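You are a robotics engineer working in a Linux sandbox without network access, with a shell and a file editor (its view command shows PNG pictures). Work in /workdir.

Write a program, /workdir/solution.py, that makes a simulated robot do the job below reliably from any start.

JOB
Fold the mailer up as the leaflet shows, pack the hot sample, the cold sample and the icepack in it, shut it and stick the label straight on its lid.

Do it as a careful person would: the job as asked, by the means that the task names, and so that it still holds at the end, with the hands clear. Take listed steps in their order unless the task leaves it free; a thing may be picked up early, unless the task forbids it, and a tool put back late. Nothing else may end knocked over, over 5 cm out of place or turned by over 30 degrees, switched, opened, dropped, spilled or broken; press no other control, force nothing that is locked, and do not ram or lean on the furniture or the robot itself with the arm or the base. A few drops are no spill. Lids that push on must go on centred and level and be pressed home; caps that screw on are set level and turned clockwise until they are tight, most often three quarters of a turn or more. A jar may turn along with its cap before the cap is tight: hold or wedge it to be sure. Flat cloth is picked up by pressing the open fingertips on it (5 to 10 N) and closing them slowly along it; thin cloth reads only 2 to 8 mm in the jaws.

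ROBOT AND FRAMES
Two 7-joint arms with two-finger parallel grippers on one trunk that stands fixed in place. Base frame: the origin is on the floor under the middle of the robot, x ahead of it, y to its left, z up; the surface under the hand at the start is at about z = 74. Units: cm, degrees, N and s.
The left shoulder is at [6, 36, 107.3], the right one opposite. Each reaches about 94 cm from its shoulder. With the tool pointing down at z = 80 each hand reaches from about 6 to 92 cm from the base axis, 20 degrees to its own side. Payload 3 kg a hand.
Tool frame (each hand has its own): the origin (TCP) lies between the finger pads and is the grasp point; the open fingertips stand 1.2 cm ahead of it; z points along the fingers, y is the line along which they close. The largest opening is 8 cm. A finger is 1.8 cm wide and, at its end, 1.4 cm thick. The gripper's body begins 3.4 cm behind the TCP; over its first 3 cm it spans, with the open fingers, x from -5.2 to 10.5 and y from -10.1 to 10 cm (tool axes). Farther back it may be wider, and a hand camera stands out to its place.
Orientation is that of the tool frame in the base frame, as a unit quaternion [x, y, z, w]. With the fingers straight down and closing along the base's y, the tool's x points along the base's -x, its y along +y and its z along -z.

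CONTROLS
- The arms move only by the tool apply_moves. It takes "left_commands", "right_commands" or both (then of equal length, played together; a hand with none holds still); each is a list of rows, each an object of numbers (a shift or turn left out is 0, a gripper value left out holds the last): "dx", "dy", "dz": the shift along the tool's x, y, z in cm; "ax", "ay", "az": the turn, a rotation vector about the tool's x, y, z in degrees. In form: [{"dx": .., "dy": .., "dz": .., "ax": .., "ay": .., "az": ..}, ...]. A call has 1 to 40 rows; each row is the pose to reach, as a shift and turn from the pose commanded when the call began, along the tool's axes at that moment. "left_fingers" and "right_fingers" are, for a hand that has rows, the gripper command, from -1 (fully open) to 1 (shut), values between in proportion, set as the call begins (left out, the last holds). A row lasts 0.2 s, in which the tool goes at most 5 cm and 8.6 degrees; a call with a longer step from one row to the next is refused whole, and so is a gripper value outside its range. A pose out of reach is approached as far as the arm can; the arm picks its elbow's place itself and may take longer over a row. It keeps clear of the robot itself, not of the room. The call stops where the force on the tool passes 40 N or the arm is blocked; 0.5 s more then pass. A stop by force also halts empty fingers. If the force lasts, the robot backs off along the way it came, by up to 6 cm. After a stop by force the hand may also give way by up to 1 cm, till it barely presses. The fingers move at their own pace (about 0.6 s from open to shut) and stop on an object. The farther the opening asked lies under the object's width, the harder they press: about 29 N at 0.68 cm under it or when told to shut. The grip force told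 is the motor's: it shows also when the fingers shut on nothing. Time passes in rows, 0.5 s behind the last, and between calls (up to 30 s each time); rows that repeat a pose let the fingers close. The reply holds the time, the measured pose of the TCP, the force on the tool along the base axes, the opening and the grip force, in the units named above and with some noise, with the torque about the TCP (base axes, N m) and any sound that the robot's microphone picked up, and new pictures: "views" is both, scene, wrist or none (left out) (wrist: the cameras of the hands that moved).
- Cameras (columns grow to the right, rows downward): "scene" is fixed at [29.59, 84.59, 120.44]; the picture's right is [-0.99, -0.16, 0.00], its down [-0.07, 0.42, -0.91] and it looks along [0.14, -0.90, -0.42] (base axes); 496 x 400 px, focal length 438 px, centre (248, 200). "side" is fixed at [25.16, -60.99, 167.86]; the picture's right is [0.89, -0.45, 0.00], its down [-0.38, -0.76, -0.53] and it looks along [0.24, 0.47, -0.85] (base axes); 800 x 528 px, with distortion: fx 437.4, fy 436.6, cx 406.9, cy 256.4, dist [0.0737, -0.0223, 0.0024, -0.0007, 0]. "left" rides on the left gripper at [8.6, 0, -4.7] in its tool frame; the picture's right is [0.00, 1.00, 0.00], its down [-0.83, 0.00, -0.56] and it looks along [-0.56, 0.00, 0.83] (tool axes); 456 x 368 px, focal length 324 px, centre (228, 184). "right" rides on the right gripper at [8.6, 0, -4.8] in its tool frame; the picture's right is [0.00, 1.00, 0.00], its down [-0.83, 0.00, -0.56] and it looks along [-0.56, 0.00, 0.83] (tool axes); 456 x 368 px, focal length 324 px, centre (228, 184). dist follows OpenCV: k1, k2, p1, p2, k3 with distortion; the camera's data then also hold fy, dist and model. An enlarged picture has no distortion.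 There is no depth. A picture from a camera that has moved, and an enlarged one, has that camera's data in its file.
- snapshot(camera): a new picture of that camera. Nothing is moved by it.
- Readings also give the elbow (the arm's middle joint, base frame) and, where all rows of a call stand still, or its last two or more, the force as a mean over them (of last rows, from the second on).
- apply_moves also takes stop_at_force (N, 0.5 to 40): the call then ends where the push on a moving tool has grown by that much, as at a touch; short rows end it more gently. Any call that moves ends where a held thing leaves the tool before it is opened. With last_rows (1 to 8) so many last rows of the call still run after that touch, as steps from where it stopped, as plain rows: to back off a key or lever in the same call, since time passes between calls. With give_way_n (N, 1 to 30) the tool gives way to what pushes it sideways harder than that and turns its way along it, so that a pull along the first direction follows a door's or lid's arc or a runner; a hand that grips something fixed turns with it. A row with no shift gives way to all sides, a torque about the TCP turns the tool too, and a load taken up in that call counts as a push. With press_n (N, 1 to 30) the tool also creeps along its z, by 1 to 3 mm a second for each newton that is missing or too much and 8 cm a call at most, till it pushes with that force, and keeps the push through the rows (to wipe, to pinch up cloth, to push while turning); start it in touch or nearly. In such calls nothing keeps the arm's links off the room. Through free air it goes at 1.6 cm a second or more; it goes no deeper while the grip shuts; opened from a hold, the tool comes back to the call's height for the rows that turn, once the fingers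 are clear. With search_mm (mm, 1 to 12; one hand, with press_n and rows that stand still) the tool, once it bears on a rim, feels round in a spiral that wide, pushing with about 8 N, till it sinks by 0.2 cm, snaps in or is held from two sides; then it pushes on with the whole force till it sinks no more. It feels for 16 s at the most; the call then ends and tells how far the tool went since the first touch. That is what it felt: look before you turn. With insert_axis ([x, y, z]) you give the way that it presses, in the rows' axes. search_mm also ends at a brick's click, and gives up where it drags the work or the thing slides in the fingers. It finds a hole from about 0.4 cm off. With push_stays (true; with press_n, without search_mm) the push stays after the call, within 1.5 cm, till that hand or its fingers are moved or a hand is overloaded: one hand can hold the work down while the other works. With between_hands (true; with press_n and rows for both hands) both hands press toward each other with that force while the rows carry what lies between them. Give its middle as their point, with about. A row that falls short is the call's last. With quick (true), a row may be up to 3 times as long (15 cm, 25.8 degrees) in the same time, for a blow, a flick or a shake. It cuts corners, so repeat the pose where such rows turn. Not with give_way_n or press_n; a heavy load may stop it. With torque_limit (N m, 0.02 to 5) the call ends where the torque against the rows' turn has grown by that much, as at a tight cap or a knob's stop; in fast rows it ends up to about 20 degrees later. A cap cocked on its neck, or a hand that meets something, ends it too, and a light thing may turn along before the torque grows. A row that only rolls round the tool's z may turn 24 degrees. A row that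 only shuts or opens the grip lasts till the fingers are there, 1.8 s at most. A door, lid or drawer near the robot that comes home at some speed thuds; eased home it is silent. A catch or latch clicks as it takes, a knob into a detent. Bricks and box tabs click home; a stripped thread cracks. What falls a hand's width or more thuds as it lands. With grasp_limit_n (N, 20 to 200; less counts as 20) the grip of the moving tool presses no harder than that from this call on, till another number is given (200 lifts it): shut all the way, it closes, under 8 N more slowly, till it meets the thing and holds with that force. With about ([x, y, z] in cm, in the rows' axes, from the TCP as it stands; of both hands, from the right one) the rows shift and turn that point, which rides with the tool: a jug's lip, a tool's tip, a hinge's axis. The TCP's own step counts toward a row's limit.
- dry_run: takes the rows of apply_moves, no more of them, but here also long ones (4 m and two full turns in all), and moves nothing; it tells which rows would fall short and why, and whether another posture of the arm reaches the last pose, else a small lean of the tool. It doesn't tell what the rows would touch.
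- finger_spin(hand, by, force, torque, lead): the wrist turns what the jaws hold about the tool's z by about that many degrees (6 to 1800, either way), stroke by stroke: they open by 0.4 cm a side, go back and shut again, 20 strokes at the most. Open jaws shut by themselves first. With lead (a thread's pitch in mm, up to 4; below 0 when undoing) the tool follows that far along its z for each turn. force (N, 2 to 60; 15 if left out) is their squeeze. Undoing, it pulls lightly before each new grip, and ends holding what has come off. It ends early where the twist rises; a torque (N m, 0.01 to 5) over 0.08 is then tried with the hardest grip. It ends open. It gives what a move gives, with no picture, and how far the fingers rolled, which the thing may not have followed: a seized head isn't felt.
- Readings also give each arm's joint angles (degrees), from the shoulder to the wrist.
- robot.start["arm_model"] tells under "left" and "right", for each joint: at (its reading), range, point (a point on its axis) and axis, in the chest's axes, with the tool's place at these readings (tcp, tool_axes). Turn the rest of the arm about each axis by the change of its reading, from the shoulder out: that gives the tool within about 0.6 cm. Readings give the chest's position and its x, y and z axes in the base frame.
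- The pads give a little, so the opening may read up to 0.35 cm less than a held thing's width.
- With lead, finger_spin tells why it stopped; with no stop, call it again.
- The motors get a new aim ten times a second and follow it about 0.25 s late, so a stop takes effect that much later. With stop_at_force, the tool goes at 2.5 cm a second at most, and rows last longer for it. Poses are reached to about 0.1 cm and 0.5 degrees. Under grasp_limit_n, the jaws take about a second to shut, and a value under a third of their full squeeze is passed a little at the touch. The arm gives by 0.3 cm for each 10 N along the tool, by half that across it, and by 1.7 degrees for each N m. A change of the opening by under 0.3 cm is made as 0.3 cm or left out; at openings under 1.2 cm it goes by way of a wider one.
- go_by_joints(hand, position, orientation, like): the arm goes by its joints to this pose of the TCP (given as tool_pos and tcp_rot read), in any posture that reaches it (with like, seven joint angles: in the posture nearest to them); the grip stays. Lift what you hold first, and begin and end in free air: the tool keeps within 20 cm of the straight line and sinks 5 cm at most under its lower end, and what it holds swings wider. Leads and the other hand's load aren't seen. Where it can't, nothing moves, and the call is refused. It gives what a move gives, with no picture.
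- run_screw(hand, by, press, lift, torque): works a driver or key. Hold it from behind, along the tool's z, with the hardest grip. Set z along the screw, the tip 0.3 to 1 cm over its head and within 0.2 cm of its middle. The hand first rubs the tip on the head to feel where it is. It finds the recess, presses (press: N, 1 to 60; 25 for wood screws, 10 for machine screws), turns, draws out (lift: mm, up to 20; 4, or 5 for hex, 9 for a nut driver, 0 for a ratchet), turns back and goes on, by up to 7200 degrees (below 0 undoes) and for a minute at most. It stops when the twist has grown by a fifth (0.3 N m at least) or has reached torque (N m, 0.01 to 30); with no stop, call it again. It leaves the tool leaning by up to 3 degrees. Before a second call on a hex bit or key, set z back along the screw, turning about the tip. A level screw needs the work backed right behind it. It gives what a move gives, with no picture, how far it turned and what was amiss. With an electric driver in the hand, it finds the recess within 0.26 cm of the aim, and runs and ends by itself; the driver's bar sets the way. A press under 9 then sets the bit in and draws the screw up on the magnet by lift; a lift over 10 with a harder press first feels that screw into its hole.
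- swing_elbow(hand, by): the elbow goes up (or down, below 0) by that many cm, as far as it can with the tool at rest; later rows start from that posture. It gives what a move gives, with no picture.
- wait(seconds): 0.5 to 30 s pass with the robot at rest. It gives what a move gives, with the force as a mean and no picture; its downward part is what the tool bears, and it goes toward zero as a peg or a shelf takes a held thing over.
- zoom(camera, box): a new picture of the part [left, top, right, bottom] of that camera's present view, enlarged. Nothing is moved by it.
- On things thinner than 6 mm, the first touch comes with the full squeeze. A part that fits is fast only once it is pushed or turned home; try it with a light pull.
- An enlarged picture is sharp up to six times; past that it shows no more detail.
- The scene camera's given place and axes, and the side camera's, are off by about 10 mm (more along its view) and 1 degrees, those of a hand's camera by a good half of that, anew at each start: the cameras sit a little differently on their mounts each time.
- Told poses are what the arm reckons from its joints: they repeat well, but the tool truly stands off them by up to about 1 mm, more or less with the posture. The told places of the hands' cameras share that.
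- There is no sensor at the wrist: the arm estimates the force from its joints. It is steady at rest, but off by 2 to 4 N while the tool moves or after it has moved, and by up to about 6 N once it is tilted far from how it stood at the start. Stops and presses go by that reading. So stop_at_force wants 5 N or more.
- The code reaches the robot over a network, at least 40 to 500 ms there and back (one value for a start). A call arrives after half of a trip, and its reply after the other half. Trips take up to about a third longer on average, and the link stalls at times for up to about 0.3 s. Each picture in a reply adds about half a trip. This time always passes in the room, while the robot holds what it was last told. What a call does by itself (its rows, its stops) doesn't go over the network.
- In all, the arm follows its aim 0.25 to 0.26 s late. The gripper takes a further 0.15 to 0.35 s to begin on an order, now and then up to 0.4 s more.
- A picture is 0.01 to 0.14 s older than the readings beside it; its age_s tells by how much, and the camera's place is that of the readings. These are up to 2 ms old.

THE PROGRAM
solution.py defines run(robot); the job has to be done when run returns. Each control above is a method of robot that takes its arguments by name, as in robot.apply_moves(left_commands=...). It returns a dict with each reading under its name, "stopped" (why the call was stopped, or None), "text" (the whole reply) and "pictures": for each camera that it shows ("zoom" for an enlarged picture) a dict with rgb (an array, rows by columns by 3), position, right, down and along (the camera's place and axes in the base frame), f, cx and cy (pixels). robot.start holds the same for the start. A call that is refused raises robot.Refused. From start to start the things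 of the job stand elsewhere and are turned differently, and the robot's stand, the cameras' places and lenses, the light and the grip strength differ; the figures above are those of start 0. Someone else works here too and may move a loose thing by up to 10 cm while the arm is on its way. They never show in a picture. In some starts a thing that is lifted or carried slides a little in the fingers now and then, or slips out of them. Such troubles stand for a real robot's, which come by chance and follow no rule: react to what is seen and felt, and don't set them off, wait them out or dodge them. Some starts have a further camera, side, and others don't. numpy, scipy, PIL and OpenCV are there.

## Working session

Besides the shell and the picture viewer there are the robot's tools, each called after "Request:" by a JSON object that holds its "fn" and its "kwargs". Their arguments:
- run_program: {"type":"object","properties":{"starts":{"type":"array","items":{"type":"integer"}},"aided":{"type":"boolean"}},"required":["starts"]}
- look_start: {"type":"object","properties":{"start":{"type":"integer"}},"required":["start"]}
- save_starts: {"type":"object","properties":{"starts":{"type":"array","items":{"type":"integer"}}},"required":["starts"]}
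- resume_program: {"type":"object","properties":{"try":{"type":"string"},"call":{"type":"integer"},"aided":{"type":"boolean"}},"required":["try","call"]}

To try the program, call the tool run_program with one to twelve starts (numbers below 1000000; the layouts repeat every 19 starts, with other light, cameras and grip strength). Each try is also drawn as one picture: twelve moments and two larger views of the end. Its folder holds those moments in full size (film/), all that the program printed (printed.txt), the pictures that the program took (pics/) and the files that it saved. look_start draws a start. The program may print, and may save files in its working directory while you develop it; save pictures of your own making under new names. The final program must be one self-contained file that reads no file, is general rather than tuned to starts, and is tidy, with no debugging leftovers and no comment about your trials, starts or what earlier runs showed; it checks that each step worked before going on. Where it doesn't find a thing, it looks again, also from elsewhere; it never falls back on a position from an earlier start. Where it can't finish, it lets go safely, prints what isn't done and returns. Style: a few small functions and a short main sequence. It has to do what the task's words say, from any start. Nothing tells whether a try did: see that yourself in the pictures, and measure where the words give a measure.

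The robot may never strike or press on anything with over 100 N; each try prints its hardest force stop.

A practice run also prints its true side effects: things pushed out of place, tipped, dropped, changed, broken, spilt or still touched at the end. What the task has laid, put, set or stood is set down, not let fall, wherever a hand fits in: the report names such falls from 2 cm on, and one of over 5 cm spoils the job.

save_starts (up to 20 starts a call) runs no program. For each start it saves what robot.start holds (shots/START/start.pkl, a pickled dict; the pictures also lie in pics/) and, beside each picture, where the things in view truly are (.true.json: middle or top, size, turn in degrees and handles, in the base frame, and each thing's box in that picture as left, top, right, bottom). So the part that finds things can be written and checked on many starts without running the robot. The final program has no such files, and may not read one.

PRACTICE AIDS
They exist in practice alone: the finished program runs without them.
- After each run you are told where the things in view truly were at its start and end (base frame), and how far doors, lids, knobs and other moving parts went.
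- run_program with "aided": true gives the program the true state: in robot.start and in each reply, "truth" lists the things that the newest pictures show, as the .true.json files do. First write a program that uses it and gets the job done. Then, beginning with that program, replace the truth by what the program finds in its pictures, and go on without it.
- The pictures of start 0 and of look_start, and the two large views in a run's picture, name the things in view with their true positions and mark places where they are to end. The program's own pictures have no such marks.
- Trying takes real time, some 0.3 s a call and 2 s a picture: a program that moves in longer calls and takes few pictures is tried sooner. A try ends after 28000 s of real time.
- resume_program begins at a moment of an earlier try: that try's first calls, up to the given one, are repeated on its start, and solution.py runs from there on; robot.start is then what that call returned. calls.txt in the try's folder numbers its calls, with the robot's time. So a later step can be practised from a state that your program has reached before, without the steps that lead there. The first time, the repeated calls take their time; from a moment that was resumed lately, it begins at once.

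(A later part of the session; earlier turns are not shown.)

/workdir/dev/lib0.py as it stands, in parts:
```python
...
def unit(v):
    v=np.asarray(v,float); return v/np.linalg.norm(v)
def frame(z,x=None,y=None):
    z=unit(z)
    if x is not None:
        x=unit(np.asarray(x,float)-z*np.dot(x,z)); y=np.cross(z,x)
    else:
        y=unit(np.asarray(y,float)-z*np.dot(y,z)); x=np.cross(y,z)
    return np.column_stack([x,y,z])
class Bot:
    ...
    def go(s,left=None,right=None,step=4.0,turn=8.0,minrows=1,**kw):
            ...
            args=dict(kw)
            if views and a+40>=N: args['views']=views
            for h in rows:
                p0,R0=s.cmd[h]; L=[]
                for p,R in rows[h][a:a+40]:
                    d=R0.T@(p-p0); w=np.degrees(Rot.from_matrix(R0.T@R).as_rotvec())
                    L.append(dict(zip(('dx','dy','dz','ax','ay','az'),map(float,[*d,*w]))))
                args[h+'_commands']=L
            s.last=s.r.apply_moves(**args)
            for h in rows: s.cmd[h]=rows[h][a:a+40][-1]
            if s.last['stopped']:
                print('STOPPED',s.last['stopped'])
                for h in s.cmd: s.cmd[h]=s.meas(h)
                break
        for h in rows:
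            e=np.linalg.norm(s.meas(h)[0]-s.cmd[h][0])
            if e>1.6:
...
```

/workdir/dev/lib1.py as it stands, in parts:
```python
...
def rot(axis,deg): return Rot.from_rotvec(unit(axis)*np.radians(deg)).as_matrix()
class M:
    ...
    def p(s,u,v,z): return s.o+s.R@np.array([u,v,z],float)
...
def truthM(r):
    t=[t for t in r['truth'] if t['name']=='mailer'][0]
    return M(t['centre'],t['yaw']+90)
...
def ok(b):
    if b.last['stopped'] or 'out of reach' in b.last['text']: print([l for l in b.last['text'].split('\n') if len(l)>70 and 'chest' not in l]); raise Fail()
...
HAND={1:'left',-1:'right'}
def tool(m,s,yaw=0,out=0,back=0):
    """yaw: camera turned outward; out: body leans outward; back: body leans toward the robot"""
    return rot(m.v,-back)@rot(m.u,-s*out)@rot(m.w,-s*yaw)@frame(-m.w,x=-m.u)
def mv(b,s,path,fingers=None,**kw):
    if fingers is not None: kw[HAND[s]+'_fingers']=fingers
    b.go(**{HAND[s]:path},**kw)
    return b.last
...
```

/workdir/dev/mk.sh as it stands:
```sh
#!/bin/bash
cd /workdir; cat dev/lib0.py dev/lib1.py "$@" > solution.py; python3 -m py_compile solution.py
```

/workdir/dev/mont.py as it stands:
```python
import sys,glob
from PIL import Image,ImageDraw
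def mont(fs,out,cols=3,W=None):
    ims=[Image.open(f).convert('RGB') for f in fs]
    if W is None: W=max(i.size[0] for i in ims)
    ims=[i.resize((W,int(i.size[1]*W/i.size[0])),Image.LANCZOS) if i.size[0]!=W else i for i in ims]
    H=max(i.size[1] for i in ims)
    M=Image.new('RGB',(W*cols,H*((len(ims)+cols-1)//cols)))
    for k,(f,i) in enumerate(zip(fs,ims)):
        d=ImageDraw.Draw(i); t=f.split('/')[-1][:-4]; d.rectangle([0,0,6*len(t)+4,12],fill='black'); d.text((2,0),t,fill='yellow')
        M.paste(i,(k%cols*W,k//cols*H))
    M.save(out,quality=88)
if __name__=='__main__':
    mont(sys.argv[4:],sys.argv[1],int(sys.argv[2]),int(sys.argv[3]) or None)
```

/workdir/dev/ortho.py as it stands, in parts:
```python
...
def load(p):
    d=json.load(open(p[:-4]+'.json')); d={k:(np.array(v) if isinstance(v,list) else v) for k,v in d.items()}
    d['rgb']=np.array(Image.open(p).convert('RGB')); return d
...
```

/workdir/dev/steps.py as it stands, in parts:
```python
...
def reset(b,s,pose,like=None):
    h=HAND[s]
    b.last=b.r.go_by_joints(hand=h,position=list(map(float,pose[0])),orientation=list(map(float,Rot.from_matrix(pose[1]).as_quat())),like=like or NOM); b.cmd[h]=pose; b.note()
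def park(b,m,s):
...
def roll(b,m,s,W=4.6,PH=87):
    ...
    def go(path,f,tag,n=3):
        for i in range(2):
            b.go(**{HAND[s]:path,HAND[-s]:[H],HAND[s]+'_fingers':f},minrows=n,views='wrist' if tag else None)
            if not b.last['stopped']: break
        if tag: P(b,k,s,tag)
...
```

```bash
cd /workdir; head -14 runs/072_start16/printed.txt | cut -c1-250; cat runs/072_start16/calls.txt | tail -56 | tr '\n' ';' | sed 's/apply_moves/m/g'
```

```text
resumed None
tipped tip [-5.84 -7.49  3.11] F [-11.1   2.2   1.1] Fo [0.  0.3 0.6] 0.28 (array([0.1, 0. , 0.5]), -90.0, 85) B=85.1 F=92.4 Lfe=78.0 Rbe=67.9 Rfe=71.5  [29, 49, -14, 99, 52, 118, -73]
dragged tip [-5.79 -7.43  3.25] F [-12.8   3.    3.6] Fo [0.  0.5 0.4] 0.26 (array([0.1, 0. , 0.5]), -90.0, 86) B=86.3 F=92.5 Lfe=77.9 Rbe=67.2 Rfe=71.4  [31, 47, -15, 103, 52, 118, -74]
o 55 tip [-3.87 18.99  7.86] F [-2.7  2.9 -0.6] Fo [-10.1   3.5   0.4] 4.62 (array([0.1, 0. , 0.4]), -91.0, 85) F=87.7 Lbe=84.2 Lfe=85.8 Liw=4.7 Low=56.7 Lwt=5.9 Rbe=67.2 Rfe=71.4  [63, 5, -38, 155, 5, 17, 21]
o 90 tip [-3.79 13.23 10.87] F [ 0.7  2.  -1. ] Fo [-15.6   1.6  -0.7] 4.62 (array([0.1, 0. , 0.4]), -91.0, 86) F=89.0 Lbe=90.0 Lfe=90.0 Liw=6.1 Low=90.4 Lwt=8.0 Rbe=67.2 Rfe=71.4 Row=1.5  [58, 20, -32, 129, 22, 52, 10]
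flat tip [-0.61  8.17  7.09] F [-2.1  1.9  2.3] Fo [-15.8   0.5  -2.3] 4.62 (array([0. , 0. , 0.3]), -91.0, 86) F=89.2 Lbe=90.0 Lfe=90.0 Liw=9.2 Low=90.4 Lwt=81.1 Rbe=67.2 Rfe=71.4  [40, 52, -18, 88, 33, 109, 8]
w 5.3 tip [-0.53  7.81  4.07] F [-0.6 -0.3  2.6] Fo [-13.9   1.2  -2.7] 5.36 (array([0. , 0. , 0.1]), -90.0, 86) B=85.9 F=89.4 Lbe=89.9 Lfe=89.9 Liw=19.2 Low=90.4 Lwt=99.0 Rbe=67.2 Rfe=71.4  [36, 58, -15, 85, 35, 119, 10]
STOPPED stopped in row 3 (left hand): the held thing left the tool; the commanded pose is now the measured one
w 2.0 tip [-0.47  9.41  2.36] F [ 1.7 -5.   1.1] Fo [-8.8  2.6 -3.6] 2.26 (array([ 0.,  0., -0.]), -89.0, 86) F=87.6 Lbe=89.4 Lfe=89.5 Liw=62.8 Low=89.2 Lwt=98.1 Rbe=67.2 Rfe=71.4  [35, 60, -13, 86, 34, 123, 9]
shut tip [-0.5   9.73  2.54] F [ 2.4 -3.1  4.8] Fo [-9.4  3.9 -4.3] 1.6 (array([ 0.,  0., -0.]), -89.0, 87) F=87.6 Lbe=89.5 Lfe=89.5 Liw=90.9 Low=89.4 Lwt=78.2 Rbe=67.2 Rfe=71.4  [34, 59, -14, 86, 35, 123, 9]
twist tip [-0.47 10.01  2.43] F [-1.3  2.1 -0.9] Fo [-11.5   3.4  -3.9] 0.9 (array([-0.1,  0. , -0.2]), -90.0, 89) F=85.1 Lbe=89.6 Lfe=89.6 Liw=110.3 Low=90.0 Lwt=69.7 Rbe=67.2 Rfe=71.4 Row=5.4  [34, 60, -13, 85, 34, 124, 9]
light tip [-0.47  9.96  2.48] F [ 0.3  0.3 -1.1] Fo [-11.7   4.7  -1. ] 1.04 (array([ 0. ,  0. , -0.2]), -90.0, 90) F=84.6 Lbe=89.6 Lfe=89.6 Liw=108.9 Low=89.9 Lwt=69.4 Rbe=67.2 Rfe=71.4 Row=3.0  [34, 59, -13, 86, 33, 123, 9]
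out tip [-0.52 10.    8.27] F [-0.7  1.  -1.3] Fo [-11.3   4.9  -0.4] 3.04 (array([ 0. ,  0. , -0.2]), -90.0, 90) F=84.5 Lbe=89.6 Lfe=89.5 Liw=108.7 Low=89.8 Lwt=69.6 Rbe=67.2 Rfe=71.4 Row=3.0  [38, 51, -18, 89, 31, 107, 7]
[rolled] t=None ([37.0, 0.0, 80.0], -90.0, 90) F=84 Lbe=90 Lfe=90 Liw=109 Low=90 Lwt=70 Rbe=67 Rfe=71 Row=3 | flat: Lwing,lid
61 127.0 s m;62 128.9 s m;63 132.0 s go_by_joints;64 136.1 s m;65 137.9 s m;66 139.4 s m;67 141.8 s m;68 145.7 s m;69 146.6 s m;70 149.3 s m;71 152.8 s m;72 154.2 s m;73 155.5 s m;74 156.8 s m;75 158.0 s m;76 159.4 s m;77 161.2 s m;78 163.2 s m;79 164.5 s m;80 165.8 s m;81 167.8 s m;82 170.5 s m;83 172.5 s m;84 174.3 s m;85 175.6 s m;86 175.9 s snapshot;87 176.2 s snapshot;88 179.4 s m;89 180.4 s m;90 182.3 s m;91 184.2 s m;92 186.8 s m;93 187.9 s m;94 191.5 s m;95 192.6 s go_by_joints;96 193.7 s m;97 195.8 s m;98 199.7 s m;99 200.7 s m;100 203.3 s m;101 206.9 s m;102 208.2 s m;103 209.5 s m;104 210.8 s m;105 212.1 s m;106 213.5 s m;107 214.8 s m;108 216.1 s m;109 217.3 s m;110 219.6 s m;111 222.2 s m;112 224.5 s m;113 226.3 s m;114 227.6 s m;115 227.9 s snapshot;116 228.1 s snapshot;
```

View /workdir/runs/072_start16/film.png

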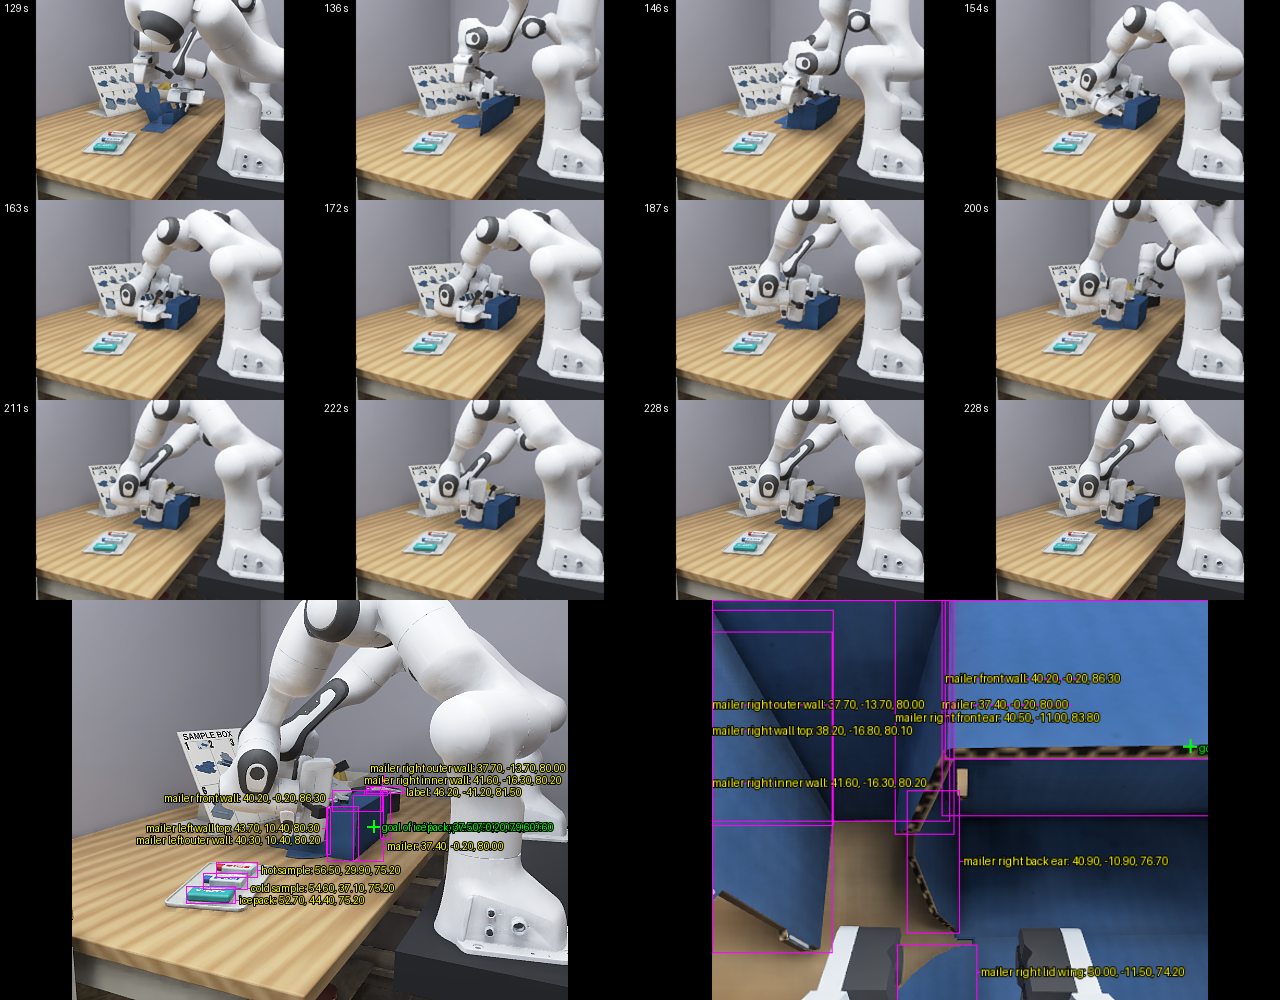

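```bash
cd /workdir; ls runs/0[0-2]*/pics | grep -v json | tr '\n' ' ' | cut -c1-1500; cat dev/e40.py | head -30
```

```text
runs/002_start0/pics: 000_left.png 000_right.png 000_scene.png 000_side.png 001_zoom.png 002_zoom.png 003_zoom.png 004_zoom.png 005_zoom.png 006_zoom.png  runs/003_start0/pics: 000_left.png 000_right.png 000_scene.png 000_side.png 002_right.png 003_zoom.png 004_zoom.png 005_zoom.png 006_zoom.png 008_zoom.png 009_zoom.png 010_right.png 010_scene.png 011_right.png 012_zoom.png 013_zoom.png 014_zoom.png 015_zoom.png  runs/004_start6/pics: 000_left.png 000_right.png 000_scene.png 000_side.png 008_left.png 009_zoom.png 010_zoom.png 013_left.png 014_zoom.png 015_zoom.png 017_left.png 018_zoom.png 019_zoom.png  runs/005_start6/pics: 000_left.png 000_right.png 000_scene.png 000_side.png 010_side.png 013_side.png 014_scene.png 016_side.png 018_side.png 021_side.png 025_side.png 027_side.png 031_side.png 034_side.png 038_side.png 040_side.png 044_side.png 047_side.png  runs/006_start6/pics: 000_left.png 000_right.png 000_scene.png 000_side.png 008_right.png 009_right.png 010_right.png 012_right.png 013_right.png 014_zoom.png 015_right.png 017_right.png 018_right.png 019_right.png 021_right.png 022_right.png 023_right.png  runs/007_start6/pics: 000_left.png 000_right.png 000_scene.png 000_side.png 009_right.png 010_right.png 012_right.png 013_right.png 014_right.png 016_right.png 017_right.png 020_right.png 021_right.png 024_right.png 025_right.png 028_right.png 029_right.png 032_right.png 034_right.png 037_right.png 038_right.png  runs/008_start6/pics: 000_left.png 000_right.png 000_sc
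HIDE={'Lbe','Lfe'}
def relean(b,m,s,V=6.5,lean=20):
    p,R=b.cmd[HAND[s]]
    mv(b,s,[(p,R)]*5,grip(1.6))
    R=tool(m,s,90,lean); p=m.p(-5.9,s*V,4.6)
    mv(b,s,[(p,R)],turn=4); mv(b,s,[(p,R)]*4,1,views='wrist'); P(b,m,s,'pinch')
def main(b):
    global JOINTS
    m=now(b)
    park(b,m,-1); m=carry(b,m,1,(41,2)); 
    print(b.last['left_joint angles'],b.last['left_elbow'])
    b.last=b.r.swing_elbow(hand='left',by=10); print(b.last['left_joint angles'],b.last['left_elbow'])
    relean(b,m,1); m=carry(b,m,1,(41,2)); print(b.last['left_joint angles'],b.last['left_elbow'])
    raise_side(b,m,-1); roll_in(b,m,-1)
```

```bash
cd /workdir; cat > dev/e57.py <<'E'
CAM=np.array([8.6,0,-4.7])
def eye(s,target,dist,yaw,tilt):
    R=rot(Z,-s*yaw)@rot([0,1,0],34-tilt)@frame(-Z,x=[-1,0,0])
    along=R@unit([-0.56,0,0.83])
    return (np.asarray(target)-dist*along-R@CAM,R)
def main(b):
    S=[b.r.start]
    b.go(left=[eye(1,(46,19,74),53,0,12)],right=[eye(-1,(46,-19,74),53,0,12)],views='wrist'); ok(b); S.append(b.last)
    m=truthM(b.last); c=m.p(7,0,0)
    for s in (1,-1):
        rest=(np.array([40,-s*32,108.]),tool(M((0,0),0),s))
        b.go(**{HAND[-s]:[rest]}); ok(b)
        for d,yaw,tilt in ((42,80,20),(34,-30,25)):
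            mv(b,s,[eye(s,c,d,yaw,tilt)],views='wrist'); ok(b); S.append(b.last)
    pickle.dump(S,open('survey.pkl','wb'))
E
dev/mk.sh dev/e57.py
```

```text
(no output)
```

Request:
{"fn": "run_program", "kwargs": {"starts": [1,7,14,16], "aided": true}}

```text
start 1: the program ran to its end; ended at 20 s after 7 calls; force stops 0; side effects: none; picture: runs/073_start1/film.png
truly, at the start (base frame, cm): mailer middle [55.2, 0.8, 74.1], turned -144.0 degrees; hot sample middle [47.3, 24.8, 75.2], turned -53.0 degrees; mailer inside top [55.5, 0.5, 74.3], turned -144.0 degrees; cold sample middle [53.1, 29.5, 75.2], turned -50.0 degrees; icepack middle [58.8, 34.3, 75.2], turned -47.0 degrees; label middle [56.6, -38.3, 81.5], turned -110.0 degrees; mailer tuck flap middle [70.7, -20.7, 74.1], turned to -0.0 degrees (shut 90.0, open 0.0); mailer lid middle [65.7, -13.7, 74.1], turned to -0.0 degrees (shut 90.0, open 0.0); mailer right lid wing middle [56.4, -20.5, 74.1], turned to 0.0 degrees (shut 90.0, open 0.0); label feeder middle [59.8, -39.4, 77.7], turned -110.0 degrees; mailer back wall middle [60.5, -6.5, 74.1], turned to -0.0 degrees (shut 90.0, open 0.0); mailer left lid wing middle [75.1, -7.1, 74.1], turned to 0.0 degrees (shut 90.0, open 0.0); mailer right back ear middle [50.2, -13.8, 74.1], turned to 0.0 degrees (shut 90.0, open 0.0); sample tray middle [53.1, 29.5, 74.4], turned -50.0 degrees; mailer left back ear middle [70.7, 1.0, 74.1], turned to 0.0 degrees (shut 90.0, open 0.0); mailer left front ear middle [60.2, 15.4, 74.1], turned to -0.0 degrees (shut 90.0, open 0.0)
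truly, at the end (base frame, cm): mailer middle [55.2, 0.8, 74.1], turned -144.0 degrees; hot sample middle [47.3, 24.8, 75.2], turned -53.0 degrees; mailer inside top [55.5, 0.5, 74.3], turned -144.0 degrees; cold sample middle [53.1, 29.5, 75.2], turned -50.0 degrees; icepack middle [58.8, 34.3, 75.2], turned -47.0 degrees; label middle [56.6, -38.3, 81.5], turned -110.0 degrees; mailer back wall middle [60.5, -6.5, 74.1], turned to -0.0 degrees (shut 90.0, open 0.0); mailer front wall middle [49.9, 8.1, 74.1], turned to 0.0 degrees (shut 90.0, open 0.0); mailer right outer wall middle [44.3, -7.1, 74.1], turned to -0.0 degrees (shut 90.0, open 0.0); mailer right back ear middle [50.2, -13.8, 74.1], turned to 0.0 degrees (shut 90.0, open 0.0); mailer right front ear middle [39.8, 0.7, 74.1], turned to -0.0 degrees (shut 90.0, open 0.0); mailer right wall top middle [41.4, -9.1, 74.1], turned to 0.0 degrees (shut 90.0, open 0.0); mailer left outer wall middle [66.2, 8.7, 74.1], turned to -0.0 degrees (shut 90.0, open 0.0); mailer lid middle [65.7, -13.7, 74.1], turned to -0.0 degrees (shut 90.0, open 0.0); mailer left back ear middle [70.7, 1.0, 74.1], turned to 0.0 degrees (shut 90.0, open 0.0); mailer right inner wall middle [38.7, -11.1, 74.1], turned to 0.0 degrees (shut 90.0, open 0.0)
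truly, parts that move: mailer tuck flap turns from 90 (shut) to 0 (open) degrees: -0 at the start, -0 to -0 on the way, -0 at the end; mailer lid turns from 90 (shut) to 0 (open) degrees: -0 at the start, -0 to -0 on the way, -0 at the end; mailer right lid wing turns from 90 (shut) to 0 (open) degrees: 0 at the start, 0 to 0 on the way, 0 at the end; mailer back wall turns from 90 (shut) to 0 (open) degrees: -0 at the start, -0 to -0 on the way, -0 at the end; mailer left lid wing turns from 90 (shut) to 0 (open) degrees: 0 at the start, 0 to 0 on the way, 0 at the end; mailer right back ear turns from 90 (shut) to 0 (open) degrees: 0 at the start, 0 to 0 on the way, 0 at the end; mailer left back ear turns from 90 (shut) to 0 (open) degrees: 0 at the start, 0 to 0 on the way, 0 at the end; mailer left front ear turns from 90 (shut) to 0 (open) degrees: -0 at the start, -0 to -0 on the way, -0 at the end

start 7: the program ran to its end; ended at 19 s after 7 calls; force stops 0; side effects: none; picture: runs/073_start7/film.png
truly, at the start (base frame, cm): mailer middle [51.4, -0.5, 74.1], turned -23.0 degrees; hot sample middle [43.2, 47.8, 75.2], turned -141.0 degrees; mailer inside top [51.6, -0.2, 74.3], turned -23.0 degrees; cold sample middle [48.2, 42.2, 75.2], turned -138.0 degrees; icepack middle [53.2, 36.6, 75.2], turned -135.0 degrees; label middle [57.3, -32.7, 81.5], turned -103.0 degrees; sample tray middle [48.2, 42.2, 74.4], turned -138.0 degrees; mailer left lid wing middle [47.8, 20.5, 74.1], turned to 0.0 degrees (shut 90.0, open 0.0); mailer tuck flap middle [61.7, 23.9, 74.1], turned to -0.0 degrees (shut 90.0, open 0.0); mailer right outer wall middle [63.9, -5.7, 74.1], turned to -0.0 degrees (shut 90.0, open 0.0); mailer front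 wall middle [48.0, -8.8, 74.1], turned to 0.0 degrees (shut 90.0, open 0.0); mailer right front ear middle [59.6, -13.6, 74.1], turned to -0.0 degrees (shut 90.0, open 0.0); mailer right wall top middle [67.1, -7.1, 74.1], turned to 0.0 degrees (shut 90.0, open 0.0); mailer back wall middle [55.0, 7.8, 74.1], turned to -0.0 degrees (shut 90.0, open 0.0); mailer right back ear middle [66.5, 2.8, 74.1], turned to 0.0 degrees (shut 90.0, open 0.0); mailer right inner wall middle [70.3, -8.4, 74.1], turned to 0.0 degrees (shut 90.0, open 0.0)
truly, at the end (base frame, cm): mailer middle [51.4, -0.5, 74.1], turned -23.0 degrees; hot sample middle [43.2, 47.8, 75.2], turned -141.0 degrees; mailer inside top [51.6, -0.2, 74.3], turned -23.0 degrees; cold sample middle [48.2, 42.2, 75.2], turned -138.0 degrees; icepack middle [53.2, 36.6, 75.2], turned -135.0 degrees; label middle [57.3, -32.7, 81.5], turned -103.0 degrees; mailer left back ear middle [43.3, 12.6, 74.1], turned to 0.0 degrees (shut 90.0, open 0.0); mailer back wall middle [55.0, 7.8, 74.1], turned to -0.0 degrees (shut 90.0, open 0.0); mailer left outer wall middle [39.0, 4.7, 74.1], turned to -0.0 degrees (shut 90.0, open 0.0); mailer left lid wing middle [47.8, 20.5, 74.1], turned to 0.0 degrees (shut 90.0, open 0.0); mailer lid middle [58.4, 16.0, 74.1], turned to -0.0 degrees (shut 90.0, open 0.0); mailer left wall top middle [35.8, 6.0, 74.1], turned to 0.0 degrees (shut 90.0, open 0.0); mailer left inner wall middle [32.6, 7.4, 74.1], turned to 0.0 degrees (shut 90.0, open 0.0); mailer left front ear middle [36.4, -3.9, 74.1], turned to -0.0 degrees (shut 90.0, open 0.0); mailer front wall middle [48.0, -8.8, 74.1], turned to 0.0 degrees (shut 90.0, open 0.0); mailer right back ear middle [66.5, 2.8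, 74.1], turned to 0.0 degrees (shut 90.0, open 0.0)
truly, parts that move: mailer left lid wing turns from 90 (shut) to 0 (open) degrees: 0 at the start, 0 to 0 on the way, 0 at the end; mailer tuck flap turns from 90 (shut) to 0 (open) degrees: -0 at the start, -0 to -0 on the way, -0 at the end; mailer right outer wall turns from 90 (shut) to 0 (open) degrees: -0 at the start, -0 to -0 on the way, -0 at the end; mailer front wall turns from 90 (shut) to 0 (open) degrees: 0 at the start, 0 to 0 on the way, 0 at the end; mailer right front ear turns from 90 (shut) to 0 (open) degrees: -0 at the start, -0 to -0 on the way, -0 at the end; mailer right wall top turns from 90 (shut) to 0 (open) degrees: 0 at the start, 0 to 0 on the way, 0 at the end; mailer back wall turns from 90 (shut) to 0 (open) degrees: -0 at the start, -0 to -0 on the way, -0 at the end; mailer right back ear turns from 90 (shut) to 0 (open) degrees: 0 at the start, 0 to 0 on the way, 0 at the end

start 14: the program ran to its end; ended at 22 s after 7 calls; force stops 0; side effects: none; picture: runs/073_start14/film.png
truly, at the start (base frame, cm): mailer middle [40.0, -7.4, 74.1], turned -104.0 degrees; hot sample middle [43.0, 31.6, 75.2], turned -134.0 degrees; mailer inside top [40.4, -7.5, 74.3], turned -104.0 degrees; cold sample middle [48.6, 26.7, 75.2], turned -131.0 degrees; icepack middle [54.3, 21.7, 75.2], turned -128.0 degrees; label middle [53.4, -43.9, 81.5], turned -106.0 degrees; sample tray middle [48.6, 26.7, 74.4], turned -131.0 degrees; mailer left inner wall middle [45.1, 12.3, 74.1], turned to 0.0 degrees (shut 90.0, open 0.0); mailer right lid wing middle [54.5, -23.1, 74.1], turned to 0.0 degrees (shut 90.0, open 0.0); mailer right back ear middle [45.5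, -21.9, 74.1], turned to 0.0 degrees (shut 90.0, open 0.0); mailer left wall top middle [44.2, 9.0, 74.1], turned to 0.0 degrees (shut 90.0, open 0.0); mailer lid middle [57.4, -11.9, 74.1], turned to -0.0 degrees (shut 90.0, open 0.0); mailer back wall middle [48.8, -9.7, 74.1], turned to -0.0 degrees (shut 90.0, open 0.0); mailer tuck flap middle [65.6, -14.1, 74.1], turned to -0.0 degrees (shut 90.0, open 0.0); mailer left outer wall middle [43.3, 5.6, 74.1], turned to -0.0 degrees (shut 90.0, open 0.0); mailer right outer wall middle [36.6, -20.5, 74.1], turned to -0.0 degrees (shut 90.0, open 0.0)
truly, at the end (base frame, cm): mailer middle [40.0, -7.4, 74.1], turned -104.0 degrees; hot sample middle [43.0, 31.6, 75.2], turned -134.0 degrees; mailer inside top [40.4, -7.5, 74.3], turned -104.0 degrees; cold sample middle [48.6, 26.7, 75.2], turned -131.0 degrees; icepack middle [54.3, 21.7, 75.2], turned -128.0 degrees; label middle [53.4, -43.9, 81.5], turned -106.0 degrees; mailer back wall middle [48.8, -9.7, 74.1], turned to -0.0 degrees (shut 90.0, open 0.0); mailer front wall middle [31.2, -5.2, 74.1], turned to 0.0 degrees (shut 90.0, open 0.0); mailer left outer wall middle [43.3, 5.6, 74.1], turned to -0.0 degrees (shut 90.0, open 0.0); mailer left back ear middle [51.8, 2.5, 74.1], turned to 0.0 degrees (shut 90.0, open 0.0); mailer left front ear middle [34.5, 7.0, 74.1], turned to -0.0 degrees (shut 90.0, open 0.0); mailer left wall top middle [44.2, 9.0, 74.1], turned to 0.0 degrees (shut 90.0, open 0.0); mailer right outer wall middle [36.6, -20.5, 74.1], turned to -0.0 degrees (shut 90.0, open 0.0); mailer right back ear middle [45.5, -21.9, 74.1], turned to 0.0 degrees (shut 90.0, open 0.0); mailer right front ear middle [28.2, -17.4, 74.1], turned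 to -0.0 degrees (shut 90.0, open 0.0); mailer lid middle [57.4, -11.9, 74.1], turned to -0.0 degrees (shut 90.0, open 0.0)
truly, parts that move: mailer left inner wall turns from 90 (shut) to 0 (open) degrees: 0 at the start, 0 to 0 on the way, 0 at the end; mailer right lid wing turns from 90 (shut) to 0 (open) degrees: 0 at the start, 0 to 0 on the way, 0 at the end; mailer right back ear turns from 90 (shut) to 0 (open) degrees: 0 at the start, 0 to 0 on the way, 0 at the end; mailer left wall top turns from 90 (shut) to 0 (open) degrees: 0 at the start, 0 to 0 on the way, 0 at the end; mailer lid turns from 90 (shut) to 0 (open) degrees: -0 at the start, -0 to -0 on the way, -0 at the end; mailer back wall turns from 90 (shut) to 0 (open) degrees: -0 at the start, -0 to -0 on the way, -0 at the end; mailer tuck flap turns from 90 (shut) to 0 (open) degrees: -0 at the start, -0 to -0 on the way, -0 at the end; mailer left outer wall turns from 90 (shut) to 0 (open) degrees: -0 at the start, -0 to -0 on the way, -0 at the end

start 16: the program ran to its end; ended at 20 s after 7 calls; force stops 0; side effects: none; picture: runs/073_start16/film.png
truly, at the start (base frame, cm): mailer middle [38.5, -7.3, 74.1], turned -88.0 degrees; hot sample middle [56.5, 29.9, 75.2], turned 12.0 degrees; mailer inside top [38.9, -7.3, 74.3], turned -88.0 degrees; cold sample middle [54.6, 37.1, 75.2], turned 15.0 degrees; icepack middle [52.7, 44.4, 75.2], turned 18.0 degrees; label middle [46.2, -41.2, 81.5], turned -115.0 degrees; sample box leaflet middle [80.9, -15.8, 87.3], turned -105.0 degrees; sample tray middle [54.6, 37.1, 74.4], turned 15.0 degrees; mailer tuck flap middle [65.0, -6.6, 74.1], turned to -0.0 degrees (shut 90.0, open 0.0); mailer right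 lid wing middle [56.8, -18.4, 74.1], turned to 0.0 degrees (shut 90.0, open 0.0); mailer lid middle [56.4, -6.8, 74.1], turned to -0.0 degrees (shut 90.0, open 0.0); mailer right back ear middle [47.8, -19.7, 74.1], turned to 0.0 degrees (shut 90.0, open 0.0); mailer left inner wall middle [38.0, 13.1, 74.1], turned to 0.0 degrees (shut 90.0, open 0.0); mailer back wall middle [47.6, -7.1, 74.1], turned to -0.0 degrees (shut 90.0, open 0.0); mailer left wall top middle [38.1, 9.7, 74.1], turned to 0.0 degrees (shut 90.0, open 0.0); mailer left back ear middle [47.1, 5.5, 74.1], turned to 0.0 degrees (shut 90.0, open 0.0)
truly, at the end (base frame, cm): mailer middle [38.5, -7.3, 74.1], turned -88.0 degrees; hot sample middle [56.5, 29.9, 75.2], turned 12.0 degrees; mailer inside top [38.9, -7.3, 74.3], turned -88.0 degrees; cold sample middle [54.6, 37.1, 75.2], turned 15.0 degrees; icepack middle [52.7, 44.4, 75.2], turned 18.0 degrees; label middle [46.2, -41.2, 81.5], turned -115.0 degrees; mailer back wall middle [47.6, -7.1, 74.1], turned to -0.0 degrees (shut 90.0, open 0.0); mailer left outer wall middle [38.1, 6.2, 74.1], turned to -0.0 degrees (shut 90.0, open 0.0); mailer front wall middle [29.5, -7.6, 74.1], turned to 0.0 degrees (shut 90.0, open 0.0); mailer left back ear middle [47.1, 5.5, 74.1], turned to 0.0 degrees (shut 90.0, open 0.0); mailer left wall top middle [38.1, 9.7, 74.1], turned to 0.0 degrees (shut 90.0, open 0.0); mailer left front ear middle [29.3, 5.1, 74.1], turned to -0.0 degrees (shut 90.0, open 0.0); mailer left inner wall middle [38.0, 13.1, 74.1], turned to 0.0 degrees (shut 90.0, open 0.0); mailer lid middle [56.4, -6.8, 74.1], turned to -0.0 degrees (shut 90.0, open 0.0); mailer right outer wall middle [38.9, -20.8, 74.1], turned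 to -0.0 degrees (shut 90.0, open 0.0); mailer right back ear middle [47.8, -19.7, 74.1], turned to 0.0 degrees (shut 90.0, open 0.0)
truly, parts that move: mailer tuck flap turns from 90 (shut) to 0 (open) degrees: -0 at the start, -0 to -0 on the way, -0 at the end; mailer right lid wing turns from 90 (shut) to 0 (open) degrees: 0 at the start, 0 to 0 on the way, 0 at the end; mailer lid turns from 90 (shut) to 0 (open) degrees: -0 at the start, -0 to -0 on the way, -0 at the end; mailer right back ear turns from 90 (shut) to 0 (open) degrees: 0 at the start, 0 to 0 on the way, 0 at the end; mailer left inner wall turns from 90 (shut) to 0 (open) degrees: 0 at the start, 0 to 0 on the way, 0 at the end; mailer back wall turns from 90 (shut) to 0 (open) degrees: -0 at the start, -0 to -0 on the way, -0 at the end; mailer left wall top turns from 90 (shut) to 0 (open) degrees: 0 at the start, 0 to 0 on the way, 0 at the end; mailer left back ear turns from 90 (shut) to 0 (open) degrees: 0 at the start, 0 to 0 on the way, 0 at the end
```

```bash
cd /workdir; ls runs | tail -4; python3 dev/mont.py /tmp/m.jpg 4 400 $(ls runs/07[34]*/pics/*.png | grep -v 000_)
```

```text
073_start1
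073_start14
073_start16
073_start7
```

View /tmp/m.jpg

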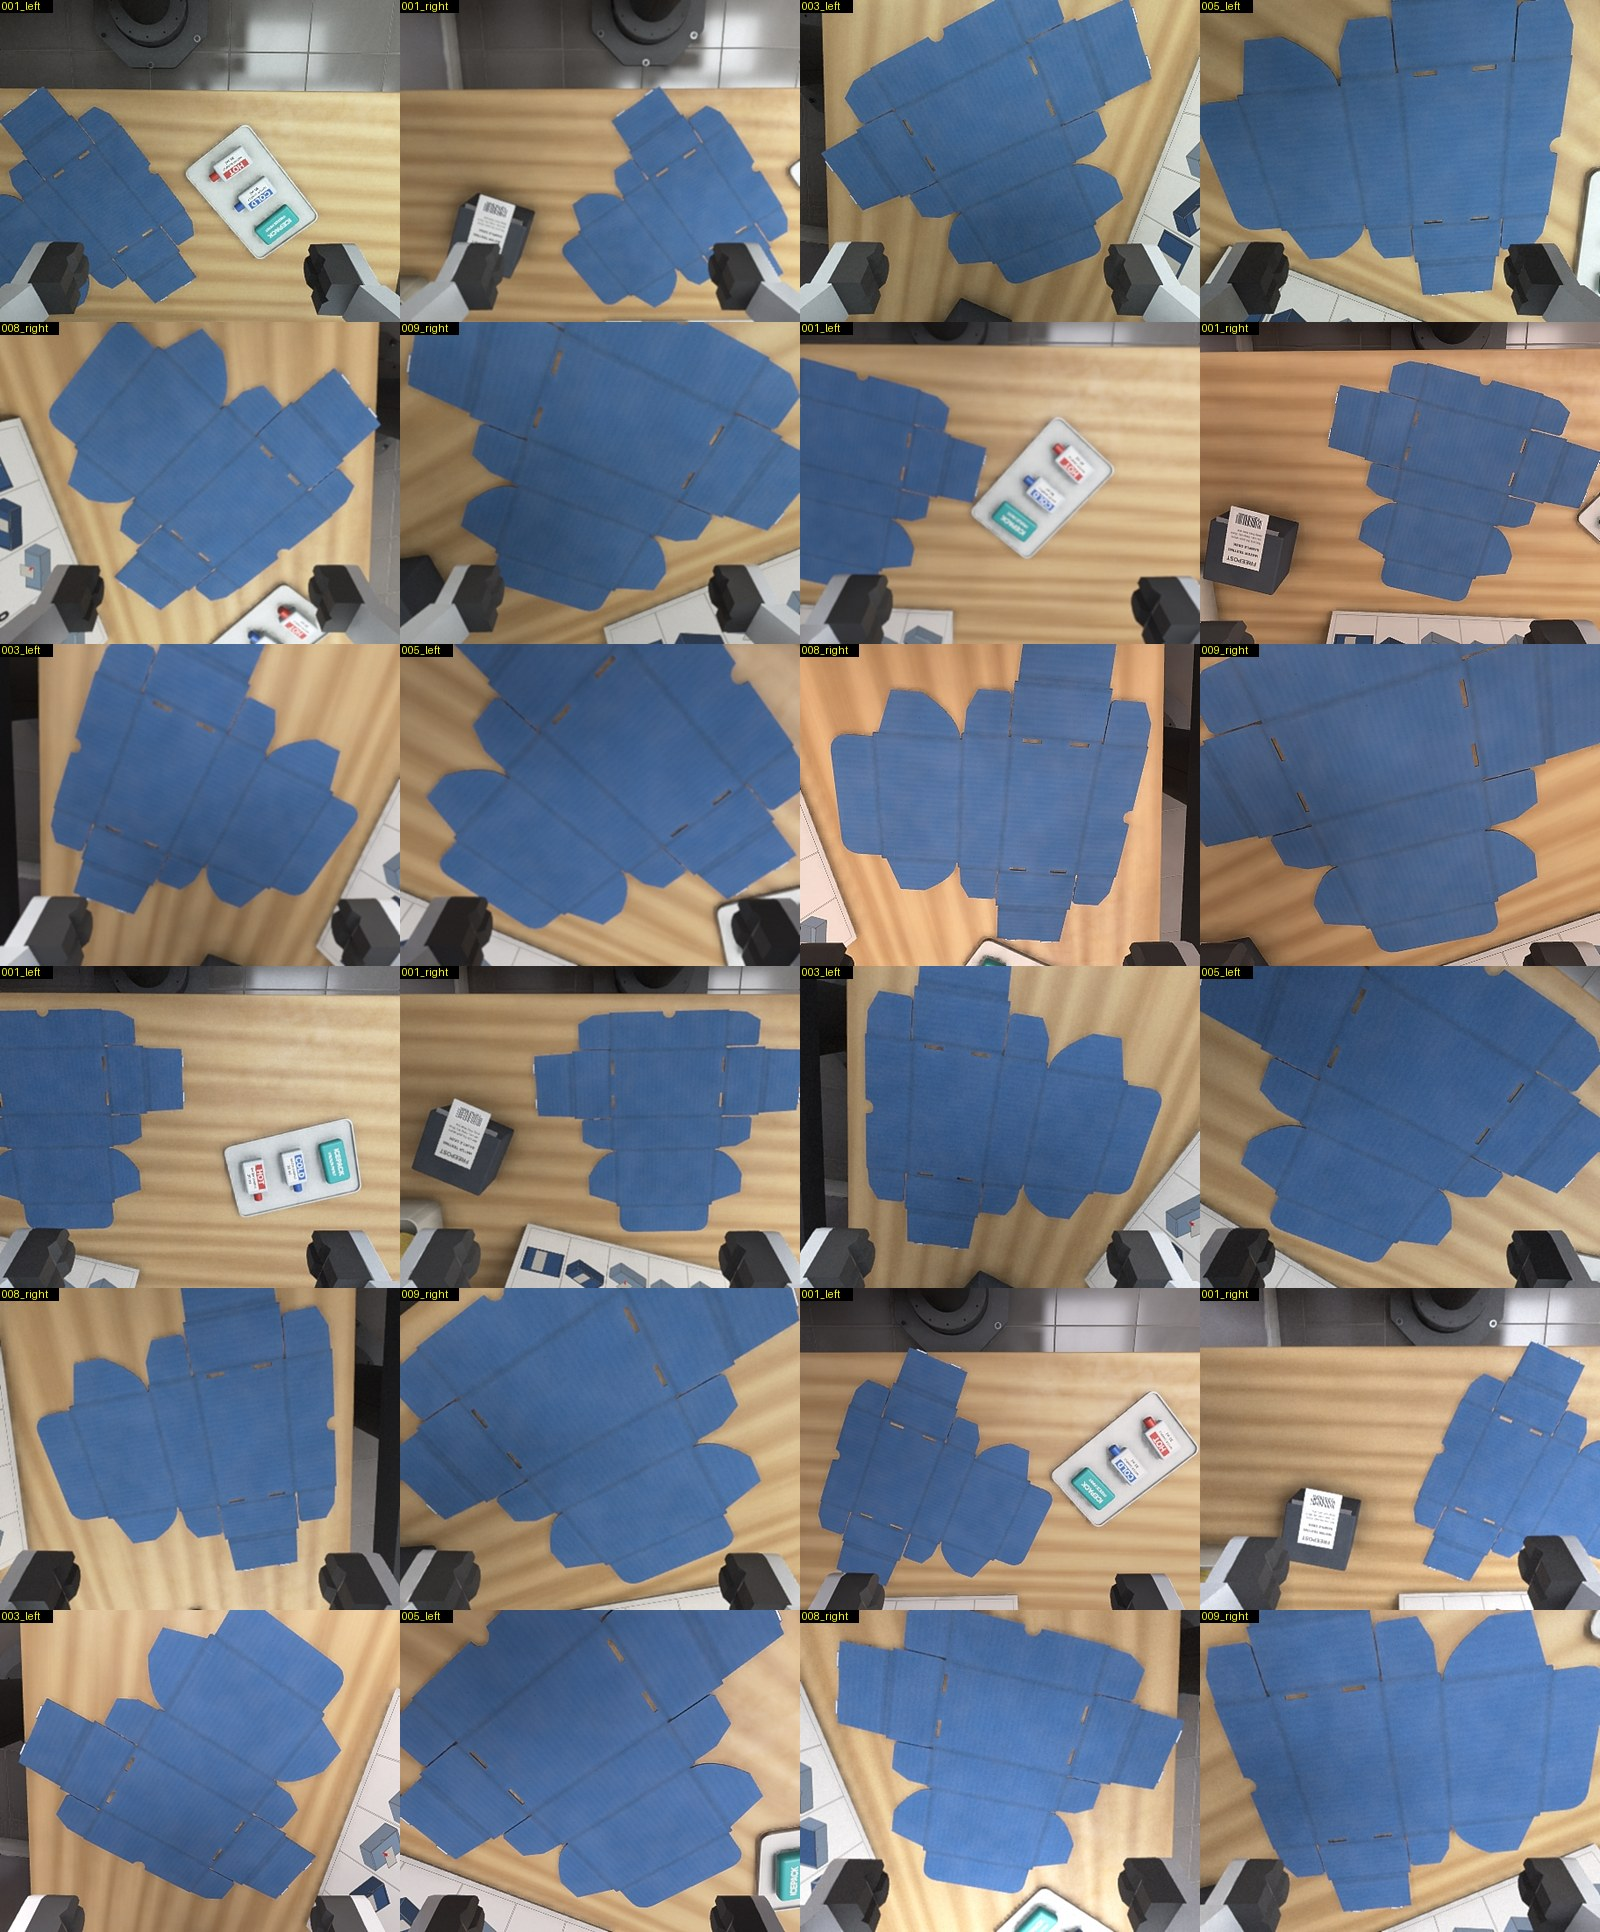

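```bash
cd /workdir; cat > dev/vis.py <<'E'
import cv2
from scipy.optimize import least_squares
from scipy.ndimage import map_coordinates, gaussian_filter
TABLE=74.0
CARD=0.28
class View:
    """A hand camera's picture, with the correction of that camera's mount."""
    def __init__(s,picture,mount):
        s.pic=picture; s.mount=mount; s.rgb=np.asarray(picture['rgb'])
        soft=gaussian_filter(s.rgb.astype(np.float32),(0.7,0.7,0))
        s.tint=soft[...,2]-soft[...,0]
        s.hue=s.tint/(soft.sum(2)+30)
    def pose(s):
        axes=np.column_stack([s.pic[k] for k in('right','down','along')])
        return np.asarray(s.pic['position'])+axes@s.mount[:3],axes@Rot.from_rotvec(np.radians(s.mount[3:])).as_matrix()
    def project(s,P):
        eye,axes=s.pose(); d=(np.asarray(P)-eye)@axes
        return s.pic['f']*d[...,:2]/np.maximum(d[...,2:],0.5)+[s.pic['cx']-0.5,s.pic['cy']-0.5]
    def at(s,image,q):
        return map_coordinates(image,[q[...,1],q[...,0]],order=1,cval=np.nan)
    def plan(s,image,xs,ys,z):
        X,Y=np.meshgrid(xs,ys,indexing='ij')
        return s.at(image,s.project(np.stack([X,Y,np.full(X.shape,z)],-1)))
HALF=[(-12.2,1.05),(-12.2,9.98),(-11.85,9.98),(-11.65,12.9),(-10.3,15.35),(-6.15,15.35),(-5.95,15.35),(-5.95,16.62),(-5.6,16.62),(-5.55,17.31),(-5.3,23.3),(5.3,23.3),(5.55,17.31),(5.6,16.62),(5.95,16.62),(5.95,15.35),(10.3,15.35),(11.65,12.9),(11.85,9.98),(12.3,9.2),(12.7,11),(13.7,12.7),(15.2,13.9),(17,14.5),(20.9,14.5),(22.75,9.2),(23.66,9.2),(23.66,8.65),(27.5,8.65),(28.8,8.1),(29.3,6.8)]
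OUTLINE=np.array(HALF+[(u,-v) for u,v in HALF[::-1]])
def samples(poly,gap=0.6,closed=True):
    P,N=[],[]
    for a,b in zip(poly,np.roll(poly,-1,0) if closed else poly[1:]):
        L=np.linalg.norm(b-a)
        if L<1.2: continue
        for t in np.linspace(0.4/L,1-0.4/L,int(L/gap)): P.append(a+t*(b-a)); N.append([-(b-a)[1]/L,(b-a)[0]/L])
    return np.array(P),np.array(N)
def find_flat(views):
    xs,ys=np.arange(5,100,0.5),np.arange(-55,55,0.5)
    hue=np.array([v.plan(v.hue,xs,ys,TABLE) for v in views])
    score=np.clip((hue>0.15).sum(0)-(hue<-0.08).sum(0),-1,1).astype(np.float32)
    score=np.pad(score,62); best=(-1e9,)
    for ang in range(-180,180,3):
        t=np.zeros((125,125),np.float32)
        cv2.fillPoly(t,[np.round(62+2*(OUTLINE@rot(Z,ang)[:2,:2].T)[:,::-1]).astype(np.int32)],1)
        c=cv2.matchTemplate(score,t,cv2.TM_CCORR); i,j=np.unravel_index(c.argmax(),c.shape)
        best=max(best,(c[i,j]/t.sum(),xs[i],ys[j],ang))
    return best
def edges(view,P,N,reach):
    """Where the card's blue ends near the points P, along their outward normals N."""
    q=view.project(P); n=view.project(P+0.1*N)-q
    t=view.project(P+0.1*np.cross(N,Z))-q; t/=np.linalg.norm(t,axis=1)[:,None]
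    n-=t*(n*t).sum(1)[:,None]; n/=np.linalg.norm(n,axis=1)[:,None]
    steps=np.arange(-reach-3,reach+3.01,0.5); line=q[:,None]+steps[None,:,None]*n[:,None]
    tint,hue=view.at(view.tint,line),view.at(view.hue,line)
    drop=np.nan_to_num(tint[:,4:-8]-tint[:,8:-4])*(hue[:,:-12]>0.12)*(hue[:,12:]<-0.05)
    i=drop.argmax(1); k=np.arange(len(i)); good=(drop[k,i]>20)&(i>0)&(i<drop.shape[1]-1)
    i=np.clip(i,1,drop.shape[1]-2); a,b,c=drop[k,i-1],drop[k,i],drop[k,i+1]
    shift=steps[i+6]+0.25*(a-c)/np.minimum(a-2*b+c,-1e-6)
    return good,q+shift[:,None]*n,n
def fit_flat(views,x,mounts=()):
    uv,nuv=samples(OUTLINE); x=np.concatenate([x,*mounts])
    def place(x):
        for i,mt in enumerate(mounts): mt[:]=x[3+6*i:9+6*i]
        m=M(x[:2],x[2]); return m.o+np.c_[uv,np.full(len(uv),CARD)]@m.R.T,nuv@m.R[:,:2].T
    for reach in (20,10,4,3):
        P,N=place(x); seen=[edges(v,P,N,reach) for v in views]
        def misfit(x):
            P=place(x)[0]
            return np.concatenate([((v.project(P[g])-q[g])*n[g]).sum(1) for v,(g,q,n) in zip(views,seen)]+[x[3:]/0.6*0.7])
        r=least_squares(misfit,x,loss='soft_l1',f_scale=0.1*reach); x=r.x
    P,N=place(x)
    return x,r.fun,seen,P
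E
cat > /tmp/t.py <<'E'
exec(open('dev/lib0.py').read()); exec(open('dev/lib1.py').read()); exec(open('dev/vis.py').read())
import time
acc=[]
for st in (1,7,14,16):
    S=pickle.load(open(f'runs/073_start{st}/survey.pkl','rb')); t0=time.time()
    mo={h:np.zeros(6) for h in('left','right')}
    V=[View(r['pictures'][h],mo[h]) for r in S[1:] for h in r['pictures']]
    best=find_flat(V[:2]); t1=time.time()
    x,f,seen,P=fit_flat(V,best[1:],list(mo.values()))
    m=truthM(S[1]); print(st,np.round(best,2),x[:3],m.o,m.ang,mo,'rms',np.sqrt((f**2).mean()),np.median(abs(f)),len(f),round(t1-t0,1),round(time.time()-t1,1))
    m=M(x[:2],x[2])
    for v in V:
        U,W=np.meshgrid(np.arange(31,-14,-0.04),np.arange(0,26,0.04),indexing='ij')
        for s in(1,-1):
            q=v.project(m.o+np.stack([U,s*W,np.full(U.shape,.28)],-1)@m.R.T); acc.append(np.stack([v.at(v.rgb[...,c].astype(np.float32),q) for c in range(3)],-1).astype(np.float16))
im=np.zeros(acc[0].shape,np.uint8)
for r in range(0,len(im),100): im[r:r+100]=np.nanmedian(np.array([a[r:r+100] for a in acc],np.float32),0)
np.save('/tmp/blank.npy',im)
im=im.copy(); cv2.polylines(im,[np.array([[v*25*16,(31-u)*25*16] for u,v in HALF],np.int32)],0,(255,0,0),1,cv2.LINE_AA,4)
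from PIL import Image; Image.fromarray(im).rotate(90,expand=True).save('/tmp/blank.png')
E
python3 /tmp/t.py 2>&1 | grep -v Warn
```

```text
1 [  0.87  55.     0.5  -54.  ] [ 55.31   0.73 -54.19] [55.2  0.8 74. ] -54.0 {'left': array([ 0.25,  0.34, -0.28,  0.12, -0.02, -0.47]), 'right': array([-0.33, -0.01, -0.87, -0.63, -0.01,  0.09])} rms 0.8078164354037559 0.4494800956889724 1250 0.4 0.3
7 [ 0.93 51.5  -0.5  66.  ] [51.45 -0.44 67.37] [51.4 -0.5 74. ] 67.0 {'left': array([ 0.14, -0.91,  0.14, -0.18, -0.17, -0.2 ]), 'right': array([-0.42,  0.18,  0.27, -0.29,  0.27,  0.14])} rms 0.8689191570143688 0.4916645621782721 1247 0.2 0.2
14 [  0.94  40.    -7.5  -15.  ] [ 40.    -7.47 -14.19] [40.  -7.4 74. ] -14.0 {'left': array([-0.44,  0.49,  0.6 , -0.01,  0.35, -0.78]), 'right': array([ 0.29, -0.67,  1.81, -0.17,  0.04, -0.03])} rms 0.7758358315757502 0.4704251801886874 1144 0.3 0.2
16 [ 0.93 38.5  -7.5   3.  ] [38.5  -7.37  1.61] [38.5 -7.3 74. ] 2.0 {'left': array([ 0.3 , -0.05,  0.33, -0.13,  0.05, -0.63]), 'right': array([-0.05, -0.1 ,  0.71, -0.22, -0.03, -0.6 ])} rms 0.7716015346909717 0.47550887518318913 1195 0.2 0.2
```

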